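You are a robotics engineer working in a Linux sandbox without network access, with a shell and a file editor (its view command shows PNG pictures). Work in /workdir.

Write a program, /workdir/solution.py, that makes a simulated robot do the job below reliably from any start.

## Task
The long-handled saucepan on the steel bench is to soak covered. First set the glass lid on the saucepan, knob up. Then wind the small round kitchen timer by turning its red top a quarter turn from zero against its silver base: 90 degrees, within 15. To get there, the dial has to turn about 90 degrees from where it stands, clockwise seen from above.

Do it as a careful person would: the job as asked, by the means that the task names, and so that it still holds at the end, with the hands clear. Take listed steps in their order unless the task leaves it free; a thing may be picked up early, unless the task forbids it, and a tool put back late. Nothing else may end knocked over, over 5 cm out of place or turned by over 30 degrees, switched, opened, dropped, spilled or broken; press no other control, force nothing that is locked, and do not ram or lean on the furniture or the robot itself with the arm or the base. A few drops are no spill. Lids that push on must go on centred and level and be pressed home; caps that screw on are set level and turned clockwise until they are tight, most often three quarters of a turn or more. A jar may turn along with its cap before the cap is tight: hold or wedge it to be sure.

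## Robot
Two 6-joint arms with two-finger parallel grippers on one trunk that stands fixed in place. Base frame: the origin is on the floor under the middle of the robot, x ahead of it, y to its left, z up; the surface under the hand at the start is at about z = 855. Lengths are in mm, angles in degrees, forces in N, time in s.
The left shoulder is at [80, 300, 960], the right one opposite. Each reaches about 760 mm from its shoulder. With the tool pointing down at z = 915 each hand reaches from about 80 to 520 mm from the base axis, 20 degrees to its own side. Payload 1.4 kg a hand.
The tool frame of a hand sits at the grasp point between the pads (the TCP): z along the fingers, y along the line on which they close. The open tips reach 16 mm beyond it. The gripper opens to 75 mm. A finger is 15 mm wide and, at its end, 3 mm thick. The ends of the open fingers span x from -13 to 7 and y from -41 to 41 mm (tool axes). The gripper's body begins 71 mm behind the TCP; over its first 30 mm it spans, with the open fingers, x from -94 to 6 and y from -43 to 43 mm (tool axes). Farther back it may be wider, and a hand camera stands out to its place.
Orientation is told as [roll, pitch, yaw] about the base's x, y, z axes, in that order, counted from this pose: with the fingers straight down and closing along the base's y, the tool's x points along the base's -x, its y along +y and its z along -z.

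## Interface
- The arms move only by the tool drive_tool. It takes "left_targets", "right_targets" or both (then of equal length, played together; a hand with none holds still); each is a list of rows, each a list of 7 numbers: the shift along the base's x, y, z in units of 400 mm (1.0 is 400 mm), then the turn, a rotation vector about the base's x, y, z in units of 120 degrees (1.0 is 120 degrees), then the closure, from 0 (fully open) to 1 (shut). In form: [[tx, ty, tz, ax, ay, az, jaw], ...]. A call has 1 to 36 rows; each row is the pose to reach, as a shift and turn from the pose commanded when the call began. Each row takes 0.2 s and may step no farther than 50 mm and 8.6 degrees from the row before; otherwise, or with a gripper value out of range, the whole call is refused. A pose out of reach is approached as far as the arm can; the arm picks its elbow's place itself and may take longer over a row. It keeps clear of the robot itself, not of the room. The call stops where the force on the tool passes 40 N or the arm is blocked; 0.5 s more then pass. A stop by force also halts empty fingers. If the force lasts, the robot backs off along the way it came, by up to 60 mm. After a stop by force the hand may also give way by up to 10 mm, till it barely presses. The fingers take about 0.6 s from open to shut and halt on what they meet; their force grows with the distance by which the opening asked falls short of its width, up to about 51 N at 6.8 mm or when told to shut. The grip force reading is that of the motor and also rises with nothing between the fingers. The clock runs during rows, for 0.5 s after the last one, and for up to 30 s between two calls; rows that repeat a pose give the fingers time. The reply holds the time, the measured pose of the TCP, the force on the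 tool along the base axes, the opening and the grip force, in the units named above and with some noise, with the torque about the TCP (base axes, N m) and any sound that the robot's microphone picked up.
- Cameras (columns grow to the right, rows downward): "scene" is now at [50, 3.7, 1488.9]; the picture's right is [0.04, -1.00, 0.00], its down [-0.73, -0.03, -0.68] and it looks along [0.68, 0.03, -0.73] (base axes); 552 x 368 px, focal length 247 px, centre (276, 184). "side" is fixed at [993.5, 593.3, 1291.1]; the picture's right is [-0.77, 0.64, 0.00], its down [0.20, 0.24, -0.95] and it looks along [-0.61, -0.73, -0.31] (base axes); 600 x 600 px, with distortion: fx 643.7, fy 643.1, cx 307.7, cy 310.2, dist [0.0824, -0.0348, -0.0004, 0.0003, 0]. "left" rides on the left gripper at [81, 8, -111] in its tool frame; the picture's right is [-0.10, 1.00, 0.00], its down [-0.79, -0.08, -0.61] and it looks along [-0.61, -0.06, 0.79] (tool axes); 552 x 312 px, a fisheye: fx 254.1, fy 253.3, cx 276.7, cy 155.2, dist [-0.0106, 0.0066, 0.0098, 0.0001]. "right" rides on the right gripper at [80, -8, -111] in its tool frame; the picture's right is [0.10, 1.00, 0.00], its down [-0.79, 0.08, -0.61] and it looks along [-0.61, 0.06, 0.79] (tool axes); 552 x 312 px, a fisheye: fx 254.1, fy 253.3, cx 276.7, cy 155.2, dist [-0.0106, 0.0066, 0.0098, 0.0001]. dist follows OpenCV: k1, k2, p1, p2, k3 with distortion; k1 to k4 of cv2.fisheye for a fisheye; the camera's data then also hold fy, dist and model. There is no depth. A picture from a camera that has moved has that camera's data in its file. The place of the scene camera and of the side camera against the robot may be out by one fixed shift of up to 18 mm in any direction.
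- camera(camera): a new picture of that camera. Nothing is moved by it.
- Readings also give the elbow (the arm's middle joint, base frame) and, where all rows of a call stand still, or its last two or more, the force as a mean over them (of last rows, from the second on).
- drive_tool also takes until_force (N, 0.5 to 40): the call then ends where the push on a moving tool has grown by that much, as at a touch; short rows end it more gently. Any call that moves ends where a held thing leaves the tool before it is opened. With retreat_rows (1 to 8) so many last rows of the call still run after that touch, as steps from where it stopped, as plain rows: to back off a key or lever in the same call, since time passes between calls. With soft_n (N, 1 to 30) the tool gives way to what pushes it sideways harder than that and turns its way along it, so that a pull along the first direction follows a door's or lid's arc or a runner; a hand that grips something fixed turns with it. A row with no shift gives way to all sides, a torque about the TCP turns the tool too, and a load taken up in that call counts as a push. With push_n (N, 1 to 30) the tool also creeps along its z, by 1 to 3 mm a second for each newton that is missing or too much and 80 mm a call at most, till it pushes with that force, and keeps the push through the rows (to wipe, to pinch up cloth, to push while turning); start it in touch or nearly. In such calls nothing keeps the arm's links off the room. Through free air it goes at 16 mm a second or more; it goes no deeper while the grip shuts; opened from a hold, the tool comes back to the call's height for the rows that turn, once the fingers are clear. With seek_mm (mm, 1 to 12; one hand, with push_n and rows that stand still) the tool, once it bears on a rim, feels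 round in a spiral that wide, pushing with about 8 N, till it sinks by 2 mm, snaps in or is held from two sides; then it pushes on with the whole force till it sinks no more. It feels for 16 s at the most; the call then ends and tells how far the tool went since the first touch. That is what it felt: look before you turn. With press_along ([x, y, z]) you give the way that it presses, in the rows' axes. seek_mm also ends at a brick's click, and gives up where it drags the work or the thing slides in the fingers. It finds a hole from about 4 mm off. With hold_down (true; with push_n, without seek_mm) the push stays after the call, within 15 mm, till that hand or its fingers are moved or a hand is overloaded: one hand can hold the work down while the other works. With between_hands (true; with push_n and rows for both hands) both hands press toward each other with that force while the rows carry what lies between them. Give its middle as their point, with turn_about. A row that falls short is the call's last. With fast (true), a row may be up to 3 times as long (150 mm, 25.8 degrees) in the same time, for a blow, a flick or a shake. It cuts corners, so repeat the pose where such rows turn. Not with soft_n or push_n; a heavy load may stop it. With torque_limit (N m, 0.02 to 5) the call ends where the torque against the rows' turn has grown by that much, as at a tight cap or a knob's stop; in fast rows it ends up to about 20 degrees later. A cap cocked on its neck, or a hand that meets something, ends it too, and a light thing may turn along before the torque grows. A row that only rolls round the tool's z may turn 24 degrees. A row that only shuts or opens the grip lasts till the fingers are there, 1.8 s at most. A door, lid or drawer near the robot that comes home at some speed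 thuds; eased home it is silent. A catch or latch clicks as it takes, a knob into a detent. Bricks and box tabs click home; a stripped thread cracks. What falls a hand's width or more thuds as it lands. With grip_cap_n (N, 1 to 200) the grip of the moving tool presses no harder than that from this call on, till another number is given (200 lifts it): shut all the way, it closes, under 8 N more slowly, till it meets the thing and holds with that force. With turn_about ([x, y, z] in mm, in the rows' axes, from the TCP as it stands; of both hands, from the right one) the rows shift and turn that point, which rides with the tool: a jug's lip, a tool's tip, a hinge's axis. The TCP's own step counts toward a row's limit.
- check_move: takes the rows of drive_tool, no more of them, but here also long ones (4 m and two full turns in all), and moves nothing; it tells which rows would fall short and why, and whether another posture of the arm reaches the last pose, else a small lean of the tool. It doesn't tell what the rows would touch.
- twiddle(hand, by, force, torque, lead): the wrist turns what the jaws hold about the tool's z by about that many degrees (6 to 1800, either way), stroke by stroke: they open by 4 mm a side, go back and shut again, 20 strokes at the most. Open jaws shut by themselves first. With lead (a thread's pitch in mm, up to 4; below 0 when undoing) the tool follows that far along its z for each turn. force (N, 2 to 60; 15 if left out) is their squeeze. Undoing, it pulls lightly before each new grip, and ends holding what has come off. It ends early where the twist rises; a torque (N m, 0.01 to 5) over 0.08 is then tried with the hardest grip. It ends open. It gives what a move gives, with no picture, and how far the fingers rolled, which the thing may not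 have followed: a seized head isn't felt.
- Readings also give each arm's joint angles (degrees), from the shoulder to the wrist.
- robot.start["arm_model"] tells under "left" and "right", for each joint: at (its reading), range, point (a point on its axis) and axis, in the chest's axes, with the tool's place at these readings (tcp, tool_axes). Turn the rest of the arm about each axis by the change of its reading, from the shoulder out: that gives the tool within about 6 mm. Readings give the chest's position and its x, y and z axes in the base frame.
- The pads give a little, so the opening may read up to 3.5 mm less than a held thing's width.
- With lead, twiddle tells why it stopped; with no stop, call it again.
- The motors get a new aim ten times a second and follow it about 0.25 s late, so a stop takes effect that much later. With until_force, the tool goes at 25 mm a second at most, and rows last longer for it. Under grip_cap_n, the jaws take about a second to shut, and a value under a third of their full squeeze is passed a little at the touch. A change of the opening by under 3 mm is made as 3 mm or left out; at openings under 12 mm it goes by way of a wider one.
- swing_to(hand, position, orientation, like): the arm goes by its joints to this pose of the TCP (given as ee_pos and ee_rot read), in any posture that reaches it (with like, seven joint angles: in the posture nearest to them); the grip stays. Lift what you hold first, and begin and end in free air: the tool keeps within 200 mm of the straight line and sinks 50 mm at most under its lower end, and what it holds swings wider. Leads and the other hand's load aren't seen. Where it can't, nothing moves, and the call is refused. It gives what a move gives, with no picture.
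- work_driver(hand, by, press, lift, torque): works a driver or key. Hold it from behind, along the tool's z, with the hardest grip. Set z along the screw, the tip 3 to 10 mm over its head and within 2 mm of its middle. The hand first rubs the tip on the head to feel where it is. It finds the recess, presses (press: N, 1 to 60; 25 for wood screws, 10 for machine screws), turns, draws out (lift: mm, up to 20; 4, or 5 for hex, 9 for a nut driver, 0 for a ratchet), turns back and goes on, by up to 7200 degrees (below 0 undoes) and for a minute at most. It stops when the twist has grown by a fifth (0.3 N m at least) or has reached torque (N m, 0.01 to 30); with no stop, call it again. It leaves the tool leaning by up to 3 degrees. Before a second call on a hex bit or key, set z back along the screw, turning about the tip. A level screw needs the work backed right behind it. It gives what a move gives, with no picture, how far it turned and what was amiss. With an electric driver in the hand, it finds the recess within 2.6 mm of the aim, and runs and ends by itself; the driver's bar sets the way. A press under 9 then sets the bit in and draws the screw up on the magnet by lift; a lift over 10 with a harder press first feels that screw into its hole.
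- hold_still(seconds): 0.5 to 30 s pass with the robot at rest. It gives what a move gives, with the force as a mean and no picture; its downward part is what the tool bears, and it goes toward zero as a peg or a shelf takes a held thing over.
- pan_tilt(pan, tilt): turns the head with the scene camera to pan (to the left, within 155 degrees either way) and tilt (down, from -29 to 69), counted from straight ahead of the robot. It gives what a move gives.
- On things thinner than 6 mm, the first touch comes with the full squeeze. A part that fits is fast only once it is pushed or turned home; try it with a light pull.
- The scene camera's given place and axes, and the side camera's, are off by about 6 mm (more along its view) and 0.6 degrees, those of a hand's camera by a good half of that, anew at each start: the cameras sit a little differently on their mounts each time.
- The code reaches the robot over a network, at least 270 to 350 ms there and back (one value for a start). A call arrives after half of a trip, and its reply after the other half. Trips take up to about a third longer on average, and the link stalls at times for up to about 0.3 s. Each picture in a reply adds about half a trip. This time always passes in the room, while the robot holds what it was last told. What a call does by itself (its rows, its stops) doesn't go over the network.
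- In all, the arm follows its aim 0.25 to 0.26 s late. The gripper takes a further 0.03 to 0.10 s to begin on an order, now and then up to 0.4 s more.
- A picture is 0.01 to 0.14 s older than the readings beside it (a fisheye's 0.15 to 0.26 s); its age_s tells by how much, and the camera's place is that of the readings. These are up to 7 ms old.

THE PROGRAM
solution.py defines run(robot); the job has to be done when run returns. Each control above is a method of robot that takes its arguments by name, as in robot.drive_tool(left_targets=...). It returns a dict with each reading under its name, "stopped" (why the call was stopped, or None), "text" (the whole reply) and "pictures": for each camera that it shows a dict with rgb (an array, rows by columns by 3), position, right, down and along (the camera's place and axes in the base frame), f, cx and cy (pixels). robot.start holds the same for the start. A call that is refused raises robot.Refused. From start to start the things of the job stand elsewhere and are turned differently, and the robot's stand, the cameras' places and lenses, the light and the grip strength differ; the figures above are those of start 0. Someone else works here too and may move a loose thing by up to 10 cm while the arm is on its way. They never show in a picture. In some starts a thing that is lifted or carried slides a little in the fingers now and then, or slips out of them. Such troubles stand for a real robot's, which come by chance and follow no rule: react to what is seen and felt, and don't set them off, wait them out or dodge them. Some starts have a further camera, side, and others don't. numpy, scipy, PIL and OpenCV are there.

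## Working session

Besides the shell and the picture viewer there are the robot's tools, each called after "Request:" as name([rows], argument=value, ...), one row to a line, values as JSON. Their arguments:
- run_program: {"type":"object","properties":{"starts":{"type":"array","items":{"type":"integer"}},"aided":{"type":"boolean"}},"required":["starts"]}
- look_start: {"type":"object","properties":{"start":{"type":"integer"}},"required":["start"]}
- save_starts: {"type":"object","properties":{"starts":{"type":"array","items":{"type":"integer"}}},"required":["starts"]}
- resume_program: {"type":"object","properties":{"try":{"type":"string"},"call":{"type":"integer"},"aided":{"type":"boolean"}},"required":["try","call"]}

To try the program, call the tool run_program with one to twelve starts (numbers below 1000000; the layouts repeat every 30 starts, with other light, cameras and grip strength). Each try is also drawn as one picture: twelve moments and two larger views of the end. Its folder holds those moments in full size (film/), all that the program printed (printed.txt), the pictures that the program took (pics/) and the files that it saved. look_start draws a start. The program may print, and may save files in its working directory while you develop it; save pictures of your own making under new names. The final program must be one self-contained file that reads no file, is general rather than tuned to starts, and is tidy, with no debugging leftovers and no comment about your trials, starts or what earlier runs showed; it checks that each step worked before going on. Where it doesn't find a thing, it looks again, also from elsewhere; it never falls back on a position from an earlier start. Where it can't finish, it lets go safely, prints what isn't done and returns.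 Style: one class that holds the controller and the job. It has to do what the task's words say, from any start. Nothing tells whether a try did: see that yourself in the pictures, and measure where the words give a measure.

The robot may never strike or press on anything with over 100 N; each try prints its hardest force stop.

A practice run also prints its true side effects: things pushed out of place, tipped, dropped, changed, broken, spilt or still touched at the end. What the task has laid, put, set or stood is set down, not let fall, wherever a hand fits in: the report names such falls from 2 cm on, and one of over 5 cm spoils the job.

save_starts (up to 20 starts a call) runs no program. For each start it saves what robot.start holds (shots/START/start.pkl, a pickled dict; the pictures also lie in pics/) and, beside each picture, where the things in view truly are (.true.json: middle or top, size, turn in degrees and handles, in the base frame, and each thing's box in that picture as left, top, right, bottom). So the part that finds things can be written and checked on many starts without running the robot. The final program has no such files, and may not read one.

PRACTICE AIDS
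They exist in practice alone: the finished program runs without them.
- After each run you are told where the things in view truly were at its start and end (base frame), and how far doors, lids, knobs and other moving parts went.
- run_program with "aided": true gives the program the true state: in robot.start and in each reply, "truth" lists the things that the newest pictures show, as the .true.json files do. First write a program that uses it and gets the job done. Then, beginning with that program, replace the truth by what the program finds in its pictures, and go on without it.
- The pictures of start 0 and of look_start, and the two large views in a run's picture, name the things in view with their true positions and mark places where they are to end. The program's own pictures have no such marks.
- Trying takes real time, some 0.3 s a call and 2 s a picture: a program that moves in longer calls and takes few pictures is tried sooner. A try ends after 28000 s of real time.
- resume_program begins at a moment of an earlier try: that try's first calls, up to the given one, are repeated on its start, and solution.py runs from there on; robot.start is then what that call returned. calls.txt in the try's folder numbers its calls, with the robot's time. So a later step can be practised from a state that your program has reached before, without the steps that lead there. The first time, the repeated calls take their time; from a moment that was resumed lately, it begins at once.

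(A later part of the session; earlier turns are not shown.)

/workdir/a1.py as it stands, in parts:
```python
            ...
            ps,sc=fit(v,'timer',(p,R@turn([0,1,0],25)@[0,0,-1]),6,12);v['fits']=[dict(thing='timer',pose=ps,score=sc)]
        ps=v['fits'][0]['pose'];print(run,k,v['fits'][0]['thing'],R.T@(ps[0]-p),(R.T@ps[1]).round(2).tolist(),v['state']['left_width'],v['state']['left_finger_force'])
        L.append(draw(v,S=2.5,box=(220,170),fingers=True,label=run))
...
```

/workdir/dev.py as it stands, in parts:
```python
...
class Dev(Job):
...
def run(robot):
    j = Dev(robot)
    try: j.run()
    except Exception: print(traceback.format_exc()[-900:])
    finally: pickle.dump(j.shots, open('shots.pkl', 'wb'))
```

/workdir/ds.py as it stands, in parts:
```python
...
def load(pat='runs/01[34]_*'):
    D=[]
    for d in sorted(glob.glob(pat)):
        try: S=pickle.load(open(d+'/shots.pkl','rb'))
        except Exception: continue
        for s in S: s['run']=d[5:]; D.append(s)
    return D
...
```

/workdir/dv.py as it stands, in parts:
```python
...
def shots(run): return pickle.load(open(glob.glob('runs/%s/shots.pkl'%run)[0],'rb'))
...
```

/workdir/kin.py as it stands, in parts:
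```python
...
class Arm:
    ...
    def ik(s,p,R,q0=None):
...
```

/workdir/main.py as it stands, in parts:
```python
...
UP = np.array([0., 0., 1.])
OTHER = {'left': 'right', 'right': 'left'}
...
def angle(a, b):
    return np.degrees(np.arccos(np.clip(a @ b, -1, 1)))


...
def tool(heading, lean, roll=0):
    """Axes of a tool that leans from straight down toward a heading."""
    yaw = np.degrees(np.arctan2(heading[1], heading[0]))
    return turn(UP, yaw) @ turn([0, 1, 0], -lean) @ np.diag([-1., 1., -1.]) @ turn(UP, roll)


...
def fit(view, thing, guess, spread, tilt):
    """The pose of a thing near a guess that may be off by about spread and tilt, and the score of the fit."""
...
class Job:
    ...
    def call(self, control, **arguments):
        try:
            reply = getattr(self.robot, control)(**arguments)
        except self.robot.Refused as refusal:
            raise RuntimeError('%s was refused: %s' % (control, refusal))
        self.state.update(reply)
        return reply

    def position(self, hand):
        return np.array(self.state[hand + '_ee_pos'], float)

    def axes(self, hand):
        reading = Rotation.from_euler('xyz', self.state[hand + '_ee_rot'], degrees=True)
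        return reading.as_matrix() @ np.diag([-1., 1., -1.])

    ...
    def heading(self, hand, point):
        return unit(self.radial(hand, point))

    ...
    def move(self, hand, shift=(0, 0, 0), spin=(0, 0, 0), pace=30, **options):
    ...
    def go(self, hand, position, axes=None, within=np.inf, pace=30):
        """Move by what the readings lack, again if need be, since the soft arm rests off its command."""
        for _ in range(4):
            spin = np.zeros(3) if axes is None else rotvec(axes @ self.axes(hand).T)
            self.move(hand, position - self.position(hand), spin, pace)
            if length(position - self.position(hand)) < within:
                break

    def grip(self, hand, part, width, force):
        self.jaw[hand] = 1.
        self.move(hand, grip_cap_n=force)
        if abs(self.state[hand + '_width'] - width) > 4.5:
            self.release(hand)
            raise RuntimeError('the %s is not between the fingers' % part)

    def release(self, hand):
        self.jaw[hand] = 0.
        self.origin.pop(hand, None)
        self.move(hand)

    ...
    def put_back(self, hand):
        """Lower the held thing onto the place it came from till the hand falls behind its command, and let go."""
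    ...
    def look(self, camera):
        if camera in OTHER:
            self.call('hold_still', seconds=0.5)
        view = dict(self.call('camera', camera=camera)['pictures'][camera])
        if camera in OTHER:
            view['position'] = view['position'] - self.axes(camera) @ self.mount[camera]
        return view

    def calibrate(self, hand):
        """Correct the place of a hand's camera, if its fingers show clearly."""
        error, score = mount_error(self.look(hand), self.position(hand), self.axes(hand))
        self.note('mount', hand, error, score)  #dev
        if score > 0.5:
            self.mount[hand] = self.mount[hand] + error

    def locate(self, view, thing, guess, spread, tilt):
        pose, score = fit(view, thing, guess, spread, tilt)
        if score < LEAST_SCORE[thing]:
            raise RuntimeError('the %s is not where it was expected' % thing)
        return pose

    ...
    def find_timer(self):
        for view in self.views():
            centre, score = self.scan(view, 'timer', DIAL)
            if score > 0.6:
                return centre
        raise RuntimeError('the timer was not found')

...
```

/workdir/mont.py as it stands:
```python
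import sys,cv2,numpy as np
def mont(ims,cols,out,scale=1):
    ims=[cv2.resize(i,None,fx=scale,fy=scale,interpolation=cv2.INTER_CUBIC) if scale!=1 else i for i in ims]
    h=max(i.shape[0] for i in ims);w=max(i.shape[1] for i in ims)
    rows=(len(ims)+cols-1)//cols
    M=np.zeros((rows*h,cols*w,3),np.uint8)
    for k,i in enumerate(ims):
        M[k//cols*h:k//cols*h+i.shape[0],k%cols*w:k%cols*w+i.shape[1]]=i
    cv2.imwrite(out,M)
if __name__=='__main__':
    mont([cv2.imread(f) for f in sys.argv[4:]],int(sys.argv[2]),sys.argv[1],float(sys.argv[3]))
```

View /workdir/v/a.png

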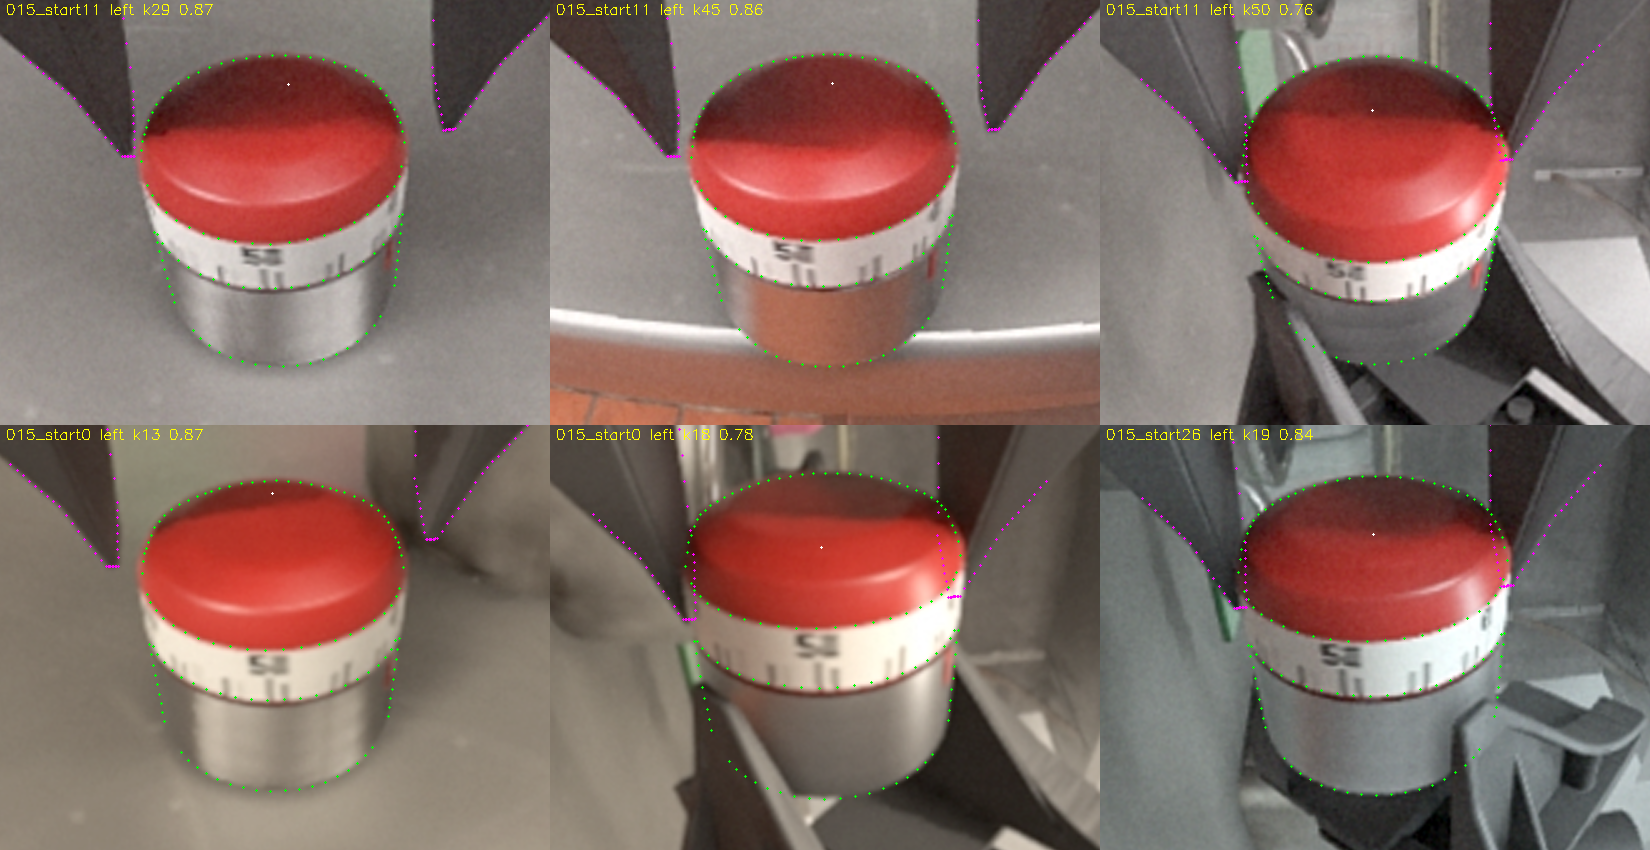

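```bash
cd /workdir; sed -n 118,124p runs/015_start11/calls.txt; cat > x1.py <<'EOF'

def run(robot):
    j = Dev(robot); j.pan = np.array([680, 100, 948.])
    try:
        for h in OTHER: j.calibrate(h)
        dial = j.find_timer(); home = None
        for depth, back, force in ((3, 0, 40), (3, 3, 40), (0, 0, 40), (3, 2, 200), (0, 0, 20), (0, 0, 40), (5, 2, 40), (3, 2, 40)):
            try:
                out = j.heading('left', dial); axes = tool(out, 25)
                j.go('left', dial + 70 * UP - 55 * out, axes); t = dial, UP
                for spread, tilt, b, above, within in ((25, 4, 12, 32, 4), (8, 3, back, 9, 3), (5, 2, back, -depth, 1.5)):
                    t = j.locate(j.look('left'), 'timer', t, spread, tilt); j.go('left', t[0] - b * out + above * UP, axes, within, pace=15)
                dial = t[0]
                def inhand(tag):
                    p, sc = fit(j.look('left'), 'timer', (j.position('left'), UP), 6, 6); R = j.axes('left')
                    print('  ', tag, R.T @ (p[0] - j.position('left')), 'tip %.0f' % angle(p[1], UP), j.state['left_width'], j.state['left_finger_force'], end=';')
                print('depth', depth, 'back', back, 'force', force); inhand('open')
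                j.grip('left', 'dial', 61, force); inhand('shut')
                j.origin['left'] = j.position('left'), j.axes('left'), 3.5
                j.move('left', 70 * UP); inhand('up')
                j.call('hold_still', seconds=4); inhand('4s')
                j.put_back('left'); print()
            except RuntimeError as e:
                print('   LOST', str(e)[:50]); j.release('left'); j.move('left', 30 * UP)
    except Exception: print(traceback.format_exc()[-900:])
    finally: pickle.dump(j.shots, open('shots.pkl', 'wb'))
EOF
cat main.py dev.py x1.py > solution.py
```

```text
118 177.8 s camera
119 182.2 s drive_tool
120 186.3 s drive_tool
121 187.6 s pan_tilt
122 188.1 s camera
123 190.9 s drive_tool
124 192.2 s hold_still
```

Request:
resume_program(try="015_start11", call=120, aided=true)

```text
start 11: the program ran to its end; ended at 523 s after 243 calls; force stops 0; side effects: none; picture: runs/016_start11/film.png
truly, at the start (base frame, mm): saucepan lid middle [620.0, -120.0, 884.0], turned -90.0 degrees; saucepan middle [680.0, 17.0, 904.0], turned -90.0 degrees; dial middle [542.0, 325.0, 903.0], turned to 0.0 degrees (shut 0.0, open 355.0); kitchen timer middle [542.0, 325.0, 872.0], turned -32.0 degrees; cutlery drawer middle [614.0, -375.0, 680.0], slid to 0.0 (shut 0.0, open 400.0); utensil drawer middle [619.0, 95.0, 704.0], slid to 0.0 (shut 0.0, open 400.0); carrot end middle [835.0, 325.0, 863.0], turned -10.0 degrees; steam pan middle [810.0, -460.0, 905.0], turned -90.0 degrees
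truly, at the end (base frame, mm): saucepan lid middle [689.0, 97.0, 971.0], turned -83.0 degrees; saucepan middle [687.0, 15.0, 904.0], turned -91.0 degrees; dial middle [547.0, 296.0, 903.0], turned to 0.0 degrees (shut 0.0, open 355.0); kitchen timer middle [547.0, 296.0, 872.0], turned -49.0 degrees; carrot end middle [835.0, 325.0, 863.0], turned -10.0 degrees; carrot end middle [875.0, 310.0, 863.0], turned -90.0 degrees; sponge middle [720.0, 630.0, 871.0]; utensil drawer middle [619.0, 95.0, 704.0], slid to 0.0 (shut 0.0, open 400.0); carrot end middle [900.0, 270.0, 863.0], turned -50.0 degrees; cutlery drawer middle [614.0, -375.0, 680.0], slid to 0.0 (shut 0.0, open 400.0)
truly, parts that move: dial turns from 0 (shut) to 355 (open) degrees: 0 at the start, 0 to 0.1 on the way, 0 at the end; cutlery drawer slides from 0 (shut) to 400 (open) mm: 0 at the start, 0 to 0 on the way, 0 at the end; utensil drawer slides from 0 (shut) to 400 (open) mm: 0 at the start, 0 to 0 on the way, 0 at the end; towel drawer slides from 0 (shut) to 400 (open) mm: 0 at the start, 0 to 0 on the way, 0 at the end; sanitiser pump slides from 0 (shut) to 20 (open) mm: -0 at the start, -0 to -0 on the way, -0 at the end; dish soap pump slides from 0 (shut) to 20 (open) mm: -0 at the start, -0 to -0 on the way, -0 at the end
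depth 3 back 0 force 40
   open [-1.6  0.6 -4.1] tip 0 74.6 0.0;   shut [-2.2  0.  -3.8] tip 0 61.3 33.2;   LOST stopped in row 4 (left hand): the held thing left 
depth 3 back 3 force 40
   open [-4.2 -0.6 -4.3] tip 0 75.0 0.1;   shut [-4.1  0.4 -3.8] tip 0 61.2 35.7;   LOST stopped in row 4 (left hand): the held thing left 
depth 0 back 0 force 40
   open [-0.7  2.  -0.4] tip 0 75.0 0.0;   shut [-0.8  0.6 -0.2] tip 0 61.0 33.7;   up [-1.1  0.  -0.4] tip 1 61.0 33.7;   4s [-1.2 -0.2 -0.2] tip 1 61.0 33.4;
depth 3 back 2 force 200
   open [-2.3  1.1 -2.9] tip 0 74.9 0.0;   shut [-2.4  0.4 -3.5] tip 0 61.1 55.9;   LOST stopped in row 4 (left hand): the held thing left 
depth 0 back 0 force 20
   open [-0.5  1.3 -0.7] tip 0 75.0 0.0;   shut [1.6 0.2 1.4] tip 0 61.0 15.7;   up [1.3 0.2 1.3] tip 1 61.0 15.9;   4s [1.4 0.4 1.1] tip 1 61.0 15.6;
depth 0 back 0 force 40
   open [-1.7  1.4 -1.9] tip 0 74.9 0.1;   shut [-0.5  0.3 -1.7] tip 0 60.6 35.8;   up [0.8 0.1 0.8] tip 1 60.5 34.1;   4s [0.9 0.3 0.4] tip 1 60.5 34.7;
depth 5 back 2 force 40
   open [-5.7  0.9 -6.7] tip 0 75.0 0.0;   shut [-5.6 -0.  -5.8] tip 0 61.0 36.8;   up [-5.7  0.5 -6.2] tip 1 61.0 37.1;   4s [-5.5  0.5 -6.4] tip 1 61.0 37.5;
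depth 3 back 2 force 40
   open [-4.9  0.9 -5.4] tip 0 74.9 0.1;   shut [-5.1  0.1 -5.1] tip 0 61.0 36.9;   LOST stopped in row 4 (left hand): the held thing left
```

```bash
cd /workdir; grep -B1 'left the tool' runs/016_start11/debug.txt | grep -v '#' | sed 's/ F \[[^]]*\]//; s/| lid.*tim/| tim/' | cut -c1-190; grep -B3 'left the tool' runs/01[345]_*/debug.txt | grep -v '#' | grep -v '015_start11.* left \[' | sed 's/ F \[[^]]*\]//' | cut -c6-260; grep -n 'sound\|thud' -r runs/016_start11/*.txt runs/015_start11/*.txt | head
```

```text
26 220.9 left [ 0.  0. 70.] [0. 0. 0.] 1.0 -> [541.2 328.2 989.3] [0.1, -25.9, 4.1] 20.2 | tim [536.0, 333.0, 872.0] 0 0.0 stopped in row 4 (left hand): the held thing left the tool; the com
--
48 250.1 left [ 0.  0. 70.] [0. 0. 0.] 1.0 -> [537.8 335.9 992.6] [0.0, -26.6, 3.3] 37.0 | tim [535.0, 335.0, 872.0] 0 0.0 stopped in row 4 (left hand): the held thing left the tool; the com
--
103 327.4 left [ 0.  0. 70.] [0. 0. 0.] 1.0 -> [537.9 336.2 980.5] [0.2, -24.5, 4.2] 0.0 | tim [532.0, 325.0, 872.0] 0 0.1 stopped in row 4 (left hand): the held thing left the tool; the com
--
241 520.3 left [ 0.  0. 70.] [0. 0. 0.] 1.0 -> [534.4 327.5 984.5] [0.0, -25.1, 3.0] 33.4 | tim [547.0, 296.0, 872.0] 0 0.0 stopped in row 4 (left hand): the held thing left the tool; the co
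013_start3/debug.txt-22 31.6 right [ 3.3  2.4 12. ] [ 0.5 -1.1  0.3] 1.0 -> [ 515.5 -171.   918.7] [-0.2, -59.3, 16.1] 38.9 | lid [510.0, -176.0, 889.0] 3 pan [580.  50.] tim [456.0, 228.0, 872.0] 0 0.0 
013_start3/debug.txt-23 32.8 right [ 4.2  2.3 12. ] [ 0.6 -1.5  0.3] 1.0 -> [ 514.3 -171.   919.9] [0.0, -58.8, 15.9] 38.9 | lid [508.0, -176.0, 890.0] 4 pan [580.  50.] tim [456.0, 228.0, 872.0] 0 0.0 
013_start3/debug.txt-24 34.1 right [ 4.8  2.3 12. ] [ 0.6 -1.7  0.3] 1.0 -> [ 519.2 -168.4  931.2] [0.1, -60.2, 16.1] 38.9 | lid [514.0, -174.0, 900.0] 3 pan [580.  50.] tim [456.0, 228.0, 872.0] 0 0.0 
013_start3/debug.txt:25 36.5 right [-64.2   0.    5. ] [0. 0. 0.] 1.0 -> [ 466.3 -166.5  961.6] [-0.1, -64.5, 16.7] 0.0 | lid [449.0, -178.0, 884.0] 0 pan [580.  50.] tim [456.0, 228.0, 872.0] 0 0.0 stopped in row 4 (right hand): the held thing left the t

013_start5/debug.txt-14 21.6 right [4.4 0.8 5.3] [ 0.2 -0.8 -0.1] 0.0 -> [ 571.1 -169.4  907.9] [-0.1, -61.2, 14.5] 74.9 | lid [570.0, -170.0, 884.0] 0 pan [630.  50.] tim [381.0, 161.0, 872.0] 0 0.0 
013_start5/debug.txt-16 23.2 right [-1.1 -0.6 -0.9] [-0.   0.2 -0.1] 0.0 -> [ 571.2 -169.6  908. ] [-0.1, -61.2, 14.5] 74.9 | lid [570.0, -170.0, 884.0] 0 pan [630.  50.] tim [381.0, 161.0, 872.0] 0 0.0 
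013_start5/debug.txt-17 24.8 right [0. 0. 0.] [0. 0. 0.] 1.0 -> [ 571.3 -169.7  907.9] [0.0, -61.2, 14.4] 40.0 | lid [570.0, -170.0, 884.0] 0 pan [630.  50.] tim [381.0, 161.0, 872.0] 0 0.0 
013_start5/debug.txt:19 27.6 right [ 5.8  1.5 35. ] [ 0.7 -2.9 -0. ] 1.0 -> [ 572.1 -169.6  923.4] [0.1, -61.6, 14.3] 0.0 | lid [565.0, -172.0, 884.0] 0 pan [630.  50.] tim [381.0, 161.0, 872.0] 0 0.0 stopped in row 4 (right hand): the held thing left the

014_start14/debug.txt-39 55.8 right [ 0.  0. -6.] [0. 0. 0.] 1.0 -> [ 669.1   35.4 1002. ] [-0.2, -72.0, 29.2] 39.7 | lid [669.0, 43.0, 978.0] 1 pan [680.  50.] tim [491.0, 87.0, 872.0] 0 0.0 
014_start14/debug.txt:40 58.0 right [ 0.  0. -6.] [0. 0. 0.] 1.0 -> [ 673.8   34.9 1011.7] [-0.6, -74.6, 29.2] 0.0 | lid [670.0, 40.0, 974.0] 8 pan [680.  50.] tim [491.0, 87.0, 872.0] 0 0.0 stopped in row 3 (right hand): the held thing left the tool; the

014_start15/debug.txt-59 87.4 left [ 1.4 -1.3  0.8] [-0.2 -0.3  0.2] 0.0 -> [483.  -10.7 910.5] [0.1, -25.1, -36.2] 75.0 | lid [630.0, 51.0, 970.0] 0 pan [630.  50.] tim [483.0, -11.0, 872.0] 0 0.0 
014_start15/debug.txt-60 89.3 left [0. 0. 0.] [0. 0. 0.] 1.0 -> [483.7  -9.5 910.6] [0.4, -25.2, -36.1] 60.8 | lid [630.0, 51.0, 970.0] 0 pan [630.  50.] tim [480.0, -15.0, 872.0] 0 0.0 
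014_start15/debug.txt-62 91.5 left [-20.2  14.7  70. ] [0. 0. 0.] 1.0 -> [461.5   7.7 967.4] [0.3, -23.3, -36.1] 60.8 | lid [630.0, 51.0, 970.0] 0 pan [630.  50.] tim [456.0, 3.0, 929.0] 2 0.0 
014_start15/debug.txt:63 93.7 left [-26.5  72.3  47.6] [-84.6  32.7  23.6] 1.0 -> [453.3  23.9 992.7] [-29.2, -27.4, -15.9] 21.8 | lid [630.0, 51.0, 970.0] 0 pan [630.  50.] tim [472.0, -8.0, 872.0] 0 0.1 stopped in row 5 (left hand): the held thing left 

015_start11/debug.txt-26 41.3 right [ 5.7  1.9 35. ] [ 0.9 -2.9  0. ] 1.0 -> [ 614.9 -118.3  919.7] [-0.6, -59.3, 18.7] 40.1 | lid [617.0, -119.0, 885.0] 1 pan [680. 100.] tim [542.0, 325.0, 872.0] 0 0.0 
015_start11/debug.txt-27 42.5 right [ 0.8  0.2 12. ] [ 0.2 -0.6 -0. ] 1.0 -> [ 612.8 -119.8  922.3] [-0.5, -58.1, 18.5] 40.1 | lid [614.0, -120.0, 887.0] 2 pan [680. 100.] tim [542.0, 325.0, 872.0] 0 0.0 
015_start11/debug.txt-28 43.8 right [ 1.9  0.9 12. ] [ 0.4 -1.2  0. ] 1.0 -> [ 613.9 -118.3  932.5] [-0.4, -59.0, 18.4] 40.1 | lid [616.0, -119.0, 897.0] 1 pan [680. 100.] tim [542.0, 325.0, 872.0] 0 0.0 
015_start11/debug.txt:29 45.5 right [-82.    2.9   5. ] [0. 0. 0.] 1.0 -> [ 542.8 -111.8  975.6] [-0.3, -64.2, 18.4] 2.8 | lid [534.0, -115.0, 884.0] 0 pan [680. 100.] tim [542.0, 325.0, 872.0] 0 0.0 stopped in row 4 (right hand): the held thing left the 
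```

```bash
cd /workdir; awk '/lay right/{f=1} /LAID/{if(f)exit} f' runs/015_start11/debug.txt | grep -v '# fit' | sed 's/ pan \[.*//' | cut -c1-200; python -c "
from dv import *
K=set()
for r in('015_start11','016_start11'):
    for v in shots(r): K|=set(v['state'])
print(K)"; python - <<'EOF'
import pickle
s=pickle.load(open('/workdir/shots/0/start.pkl','rb'))
for j in s['arm_model']['right']['joints'] if 'joints' in s['arm_model']['right'] else [s['arm_model']['right']]: print(j)
EOF
cat kin.py | head -40
```

```text
   # lay right flat 61.5 pitch 8.0 short 24.1
54 89.9 right [112.7 183.3  -8.7] [ 4.6 -9.  10.6] 1.0 -> [ 645.1   72.7 1037.7] [0.1, -69.4, 32.2] 40.3 F [-12.3, -7.8, -5.8] | lid [651.0, 73.0, 997.0] 8
   # hover [-26.9 -24.6  33.6] [-0.1 -0.1  1. ] [ 6.6 11.7  0. ] [-0.1  1.3  0.1]
57 93.7 right [ 7.5 11.8  7.5] [-0.1  1.3  0.1] 1.0 -> [ 650.3   78.2 1041.4] [0.3, -69.2, 32.3] 40.3 F [-5.1, -3.4, -4.3] | lid [650.0, 74.0, 992.0] 7
   # hover [-27.2 -23.4  34.1] [-0.1 -0.1  1. ] [ 6.8 10.4  0. ] [-0.   1.   0.1]
60 97.5 right [ 7.6 10.4  5. ] [-0.   1.   0.1] 1.0 -> [ 650.6   78.4 1045.2] [0.3, -69.7, 32.3] 40.3 F [-2.8, -2.1, -2.7] | lid [651.0, 74.0, 1001.0] 8
   # hover [-27.6 -23.1  34.4] [-0.1 -0.1  1. ] [ 7.3 10.1  0. ] [-0.   0.9  0.1]
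63 101.3 right [ 8.  10.1  2.7] [-0.   0.9  0.1] 1.0 -> [ 649.3   78.9 1034.4] [0.3, -68.2, 32.3] 40.3 F [-0.5, -1.8, -1.9] | lid [650.0, 75.0, 1002.0] 8
   # hover [-30.3 -22.6  20.3] [-0.1 -0.1  1. ] [9.9 9.7 0. ] [ 0.8 -0.5  0.1]
66 105.0 right [ 9.6  9.1 14.6] [ 0.8 -0.5  0.1] 1.0 -> [ 649.6   79.4 1032. ] [0.3, -68.0, 32.4] 40.3 F [2.1, 1.2, -2.8] | lid [649.0, 75.0, 987.0] 7
   # hover [-30.9 -22.   20.8] [-0.1 -0.1  1. ] [10.6  9.   0. ] [ 0.9 -0.6  0.1]
69 108.8 right [10.1  8.4 12.2] [ 0.9 -0.6  0.1] 1.0 -> [ 650.6   80.8 1033.5] [0.3, -68.6, 32.3] 40.3 F [3.2, 2.3, -5.0] | lid [650.0, 76.0, 985.0] 7
   # hover [-29.4 -21.   18.6] [-0.1 -0.1  1. ] [9.  8.1 0. ] [ 0.9 -0.6  0.1]
72 112.6 right [ 8.6  7.4 12.4] [ 0.9 -0.6  0.1] 1.0 -> [ 650.6   80.6 1033.9] [0.3, -68.6, 32.3] 40.3 F [2.6, 1.2, -4.0] | lid [651.0, 77.0, 989.0] 7
73 114.1 right [ 0.  0. -6.] [0. 0. 0.] 1.0 -> [ 651.    81.1 1053.1] [0.4, -72.0, 32.3] 40.3 F [-10.0, -6.0, -5.5] | lid [652.0, 78.0, 983.0] 6
   # down 25.2 [-8.  -6.6 24.1] 37.6
74 115.5 right [0. 0. 0.] [0. 0. 0.] 0.0 -> [ 653.2   82.5 1048.8] [0.7, -72.3, 32.0] 75.0 F [-2.3, -1.5, -3.8] | lid [668.0, 88.0, 975.0] 8
75 117.4 right [-75.9 -48.4  45. ] [0. 0. 0.] 0.0 -> [ 578.9   33.7 1123. ] [1.0, -75.8, 31.1] 75.0 F [8.4, 5.9, 4.1] | lid [668.0, 88.0, 975.0] 8
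{'left_ee_pos', 'right_ee_pos', 'right_ee_rot', 'stopped in row 4 (right hand)', 'left_wrist_force', 'stopped', 't', 'chest position', 'right hand out of reach, approached as far as the arm can', 'left_elbow', 'left_width', 'text', 'right_mean force', 'left_wrist_torque', 'left_finger_force', 'right_finger_force', "left joints allow a turn about the tool's z of", 'stopped in row 4 (left hand)', 'right_wrist_force', 'head pan, tilt', 'right_joint angles', 'left_mean force', 'left_ee_rot', "right joints allow a turn about the tool's z of", 'chest axes', 'left_joint angles', 'right_elbow', 'right_width', 'right_wrist_torque', 'taken'}
{'at': [-0.26, 26.75, 0.0, 93.26, 59.96, 89.52, -0.35], 'range': [[-148.0, 173.0], [-88.0, 118.0], [0.0, 0.0], [2.0, 175.0], [-88.0, 88.0], [2.0, 178.0], [-118.0, 118.0]], 'point': [[60.0, -300.0, -40.9], [80.0, -300.1, 0.0], [80.0, -300.1, 0.0], [198.8, -300.6, 235.8], [441.0, -301.7, 165.2], [480.5, -301.9, 91.2], [441.1, -301.4, 55.9]], 'axis': [[0.0, 0.0, 1.0], [0.0045, 1.0, 0.0], [0.0, 0.0, 0.0], [0.0045, 1.0, 0.0], [0.0045, 1.0, 0.0], [-1.0, 0.0045, -0.0007], [0.0007, 0.0083, -1.0]], 'slides': [False, False, False, False, False, False, False], 'tcp': [397.1, -300.4, -75.1], 'tool_axes': [[-1.0, -0.0016, -0.0007], [-0.0016, 1.0, 0.0083], [0.0007, 0.0083, -1.0]]}
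import numpy as np
from scipy.spatial.transform import Rotation as Rot
from scipy.optimize import least_squares
R0=np.diag([-1.,1,-1])
def rot(axis,deg): return Rot.from_rotvec(np.radians(deg)*np.asarray(axis,float)).as_matrix()
def tool(yaw,lean,roll=0): return rot([0,0,1],yaw)@rot([0,1,0],-lean)@R0@rot([0,0,1],roll)
class Arm:
    def __init__(s,m,chest):
        k=[i for i,a in enumerate(m['axis']) if np.linalg.norm(a)>.5]
        s.k=k
        s.at=np.array(m['at'])[k]; s.rng=np.array(m['range'])[k]
        s.pt=np.array(m['point'])[k]+chest; s.ax=np.array(m['axis'])[k]
        s.ax/=np.linalg.norm(s.ax,axis=1)[:,None]
        s.tcp=np.array(m['tcp'])+chest; s.R=np.array(m['tool_axes']).T
    def fk(s,q):
        R=np.eye(3);t=np.zeros(3);pts=[];axs=[]
        for i in range(6):
            pts.append(R@s.pt[i]+t);axs.append(R@s.ax[i])
            r=rot(s.ax[i],q[i]-s.at[i])
            t=R@(s.pt[i]-r@s.pt[i])+t;R=R@r
        return R@s.tcp+t,R@s.R,np.array(pts),np.array(axs)
    def ik(s,p,R,q0=None):
        q=np.array(s.at if q0 is None else q0,float)
        lo=s.rng[:,0].copy();hi=s.rng[:,1].copy();lo[2]=15
        for it in range(60):
            t,r,pts,axs=s.fk(q)
            e=np.r_[p-t,200*Rot.from_matrix(R@r.T).as_rotvec()]
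            if np.linalg.norm(e)<.05:break
            J=np.r_[np.cross(axs,t-pts).T,200*axs.T]
            d=np.degrees(np.linalg.solve(J.T@J+25*np.eye(6),J.T@e))
            q=np.clip(q+d*min(1,15/np.abs(d).max()),lo,hi)
        return q,np.linalg.norm(e)
if __name__=='__main__':
    import pickle
    st=pickle.load(open('shots/0/start.pkl','rb'))
    a=Arm(st['arm_model']['right'],np.array([0,0,960.]))
    for z in (880,907,950,1000,1030):
        out=[]
        for th in (0,10,20,30,40,50,55,60,65,70,75,80,90):
            ok=[d for d in range(300,800,5) if a.ik(np.array([60+d,-300,z]),tool(0,th))[1]<1]
```

```bash
cd /workdir; cat > k2.py <<'EOF'
import pickle,json,glob,numpy as np
from kin import Arm,tool
st=pickle.load(open('shots/0/start.pkl','rb'));a=Arm(st['arm_model']['left'],np.array([0,0,960.]))
def reach(lean,z):
    s,c=np.sin(np.radians(lean)),np.cos(np.radians(lean));return 20+np.sqrt(max(510**2-(z+240*c+43*s-960)**2,0))+240*s-43*c
for i in range(30):
    th={}
    for f in glob.glob(f'shots/{i}/pics/*.true.json'):
        for t in json.load(open(f))['things']: th.setdefault(t['name'],t)
    T=np.array(th['kitchen timer']['centre'][:2]);P=np.array(th['saucepan']['centre'][:2])+[0,83]
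    r=T-[60,300];d=np.hypot(*r);y0=np.degrees(np.arctan2(r[1],r[0]));out=[]
    for dy in(0,45,-45):
        for lean in range(15,70):
            q,e=a.ik(np.r_[T,950],tool(y0+dy,lean))
            if e<1 and q[2]>30:break
        out.append((lean,int(q[3]),int(q[4]),int(q[5])))
    lean=max(25,out[1][0],out[2][0])
    pd=P-T;print(i,T,P,'d %.0f'%d,'yaw %.0f'%y0,'pan at %.0f, %.0f deg'%(np.hypot(*pd),np.degrees(np.arctan2(pd[1],pd[0]))-y0),out,'spare %.0f'%(reach(max(out[1][0],out[2][0]),926)-d))
EOF
python k2.py
```

```text
0 [561. 158.] [630.   0.] d 521 yaw -16 pan at 172, -51 deg [(21, 73, 90, 0), (26, 75, 108, 44), (26, 74, 71, -44)] spare 35
1 [359. 213.] [580.  50.] d 311 yaw -16 pan at 275, -20 deg [(15, 54, 90, 0), (15, 59, 100, 44), (15, 59, 79, -44)] spare 194
2 [480. 186.] [630.   0.] d 435 yaw -15 pan at 239, -36 deg [(15, 63, 90, 0), (15, 69, 100, 44), (15, 69, 79, -44)] spare 71
3 [456. 228.] [580.  50.] d 402 yaw -10 pan at 217, -45 deg [(15, 59, 90, 0), (15, 64, 100, 44), (15, 64, 79, -44)] spare 103
4 [429. 177.] [630.  50.] d 389 yaw -18 pan at 238, -14 deg [(15, 58, 90, 0), (15, 63, 100, 44), (15, 63, 79, -44)] spare 117
5 [381. 161.] [630.  50.] d 350 yaw -23 pan at 273, -1 deg [(15, 55, 90, 0), (15, 60, 100, 44), (15, 60, 79, -44)] spare 156
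6 [576. 145.] [630.   0.] d 539 yaw -17 pan at 155, -53 deg [(25, 68, 90, 0), (31, 71, 112, 44), (31, 71, 67, -44)] spare 40
7 [472. 144.] [630.   0.] d 441 yaw -21 pan at 214, -22 deg [(15, 64, 90, 0), (15, 70, 100, 44), (15, 70, 79, -44)] spare 65
8 [381.  37.] [580.  50.] d 415 yaw -39 pan at 199, 43 deg [(15, 61, 90, 0), (15, 66, 100, 44), (15, 66, 79, -44)] spare 91
9 [451.  68.] [630. 100.] d 455 yaw -31 pan at 182, 41 deg [(15, 67, 90, 0), (15, 73, 100, 44), (15, 73, 79, -44)] spare 51
10 [416. 213.] [630. 100.] d 366 yaw -14 pan at 242, -14 deg [(15, 56, 90, 0), (15, 61, 100, 44), (15, 61, 79, -44)] spare 139
11 [542. 325.] [680. 100.] d 483 yaw 3 pan at 264, -61 deg [(15, 74, 90, 0), (15, 81, 100, 44), (15, 81, 79, -44)] spare 23
12 [431. 105.] [680.   0.] d 419 yaw -28 pan at 270, 5 deg [(15, 61, 90, 0), (15, 67, 100, 44), (15, 67, 79, -44)] spare 87
13 [393. 147.] [630.   0.] d 366 yaw -25 pan at 279, -7 deg [(15, 56, 90, 0), (15, 61, 100, 44), (15, 61, 79, -44)] spare 139
14 [491.  87.] [680.  50.] d 481 yaw -26 pan at 193, 15 deg [(15, 73, 90, 0), (15, 80, 100, 44), (15, 80, 79, -44)] spare 25
15 [483. -11.] [630.  50.] d 525 yaw -36 pan at 159, 59 deg [(22, 71, 90, 0), (27, 74, 109, 44), (27, 74, 70, -44)] spare 35
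16 [427. 165.] [580.  50.] d 391 yaw -20 pan at 191, -17 deg [(15, 58, 89, 0), (15, 63, 100, 44), (15, 63, 79, -44)] spare 115
17 [566. 218.] [680.   0.] d 513 yaw -9 pan at 246, -53 deg [(20, 72, 90, 0), (23, 78, 106, 44), (23, 78, 73, -44)] spare 29
18 [525. 274.] [630.  50.] d 466 yaw -3 pan at 247, -62 deg [(15, 69, 90, 0), (15, 75, 100, 44), (15, 75, 79, -44)] spare 40
19 [440. 208.] [580.  50.] d 391 yaw -14 pan at 211, -35 deg [(15, 58, 90, 0), (15, 63, 100, 44), (15, 63, 79, -44)] spare 115
20 [483.  34.] [630.  50.] d 500 yaw -32 pan at 148, 38 deg [(17, 75, 90, 0), (19, 81, 103, 44), (19, 81, 76, -44)] spare 24
21 [504. 107.] [680.   0.] d 484 yaw -23 pan at 206, -8 deg [(15, 75, 90, 0), (15, 82, 100, 44), (15, 82, 79, -44)] spare 22
22 [399.  64.] [630.   0.] d 413 yaw -35 pan at 240, 19 deg [(15, 60, 89, 0), (15, 66, 100, 44), (15, 66, 79, -44)] spare 93
23 [438. 211.] [630.  50.] d 388 yaw -13 pan at 251, -27 deg [(15, 58, 90, 0), (15, 63, 100, 44), (15, 63, 79, -44)] spare 117
24 [416. 142.] [630.   0.] d 389 yaw -24 pan at 257, -10 deg [(15, 58, 90, 0), (15, 63, 100, 44), (15, 63, 79, -44)] spare 116
25 [349. 139.] [580. 100.] d 331 yaw -29 pan at 234, 20 deg [(15, 55, 90, 0), (15, 59, 100, 44), (15, 59, 79, -44)] spare 175
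26 [577. 245.] [630. 100.] d 520 yaw -6 pan at 154, -64 deg [(21, 72, 90, 0), (26, 74, 108, 44), (26, 74, 71, -44)] spare 36
27 [422. 188.] [630.  50.] d 379 yaw -17 pan at 250, -16 deg [(15, 57, 90, 0), (15, 62, 100, 44), (15, 62, 79, -44)] spare 127
28 [407. 208.] [580.  50.] d 359 yaw -15 pan at 234, -28 deg [(15, 56, 90, 0), (15, 61, 100, 44), (15, 61, 79, -44)] spare 147
29 [350. 195.] [580.  50.] d 308 yaw -20 pan at 272, -12 deg [(15, 54, 90, 0), (15, 59, 100, 44), (15, 59, 79, -44)] spare 197
```

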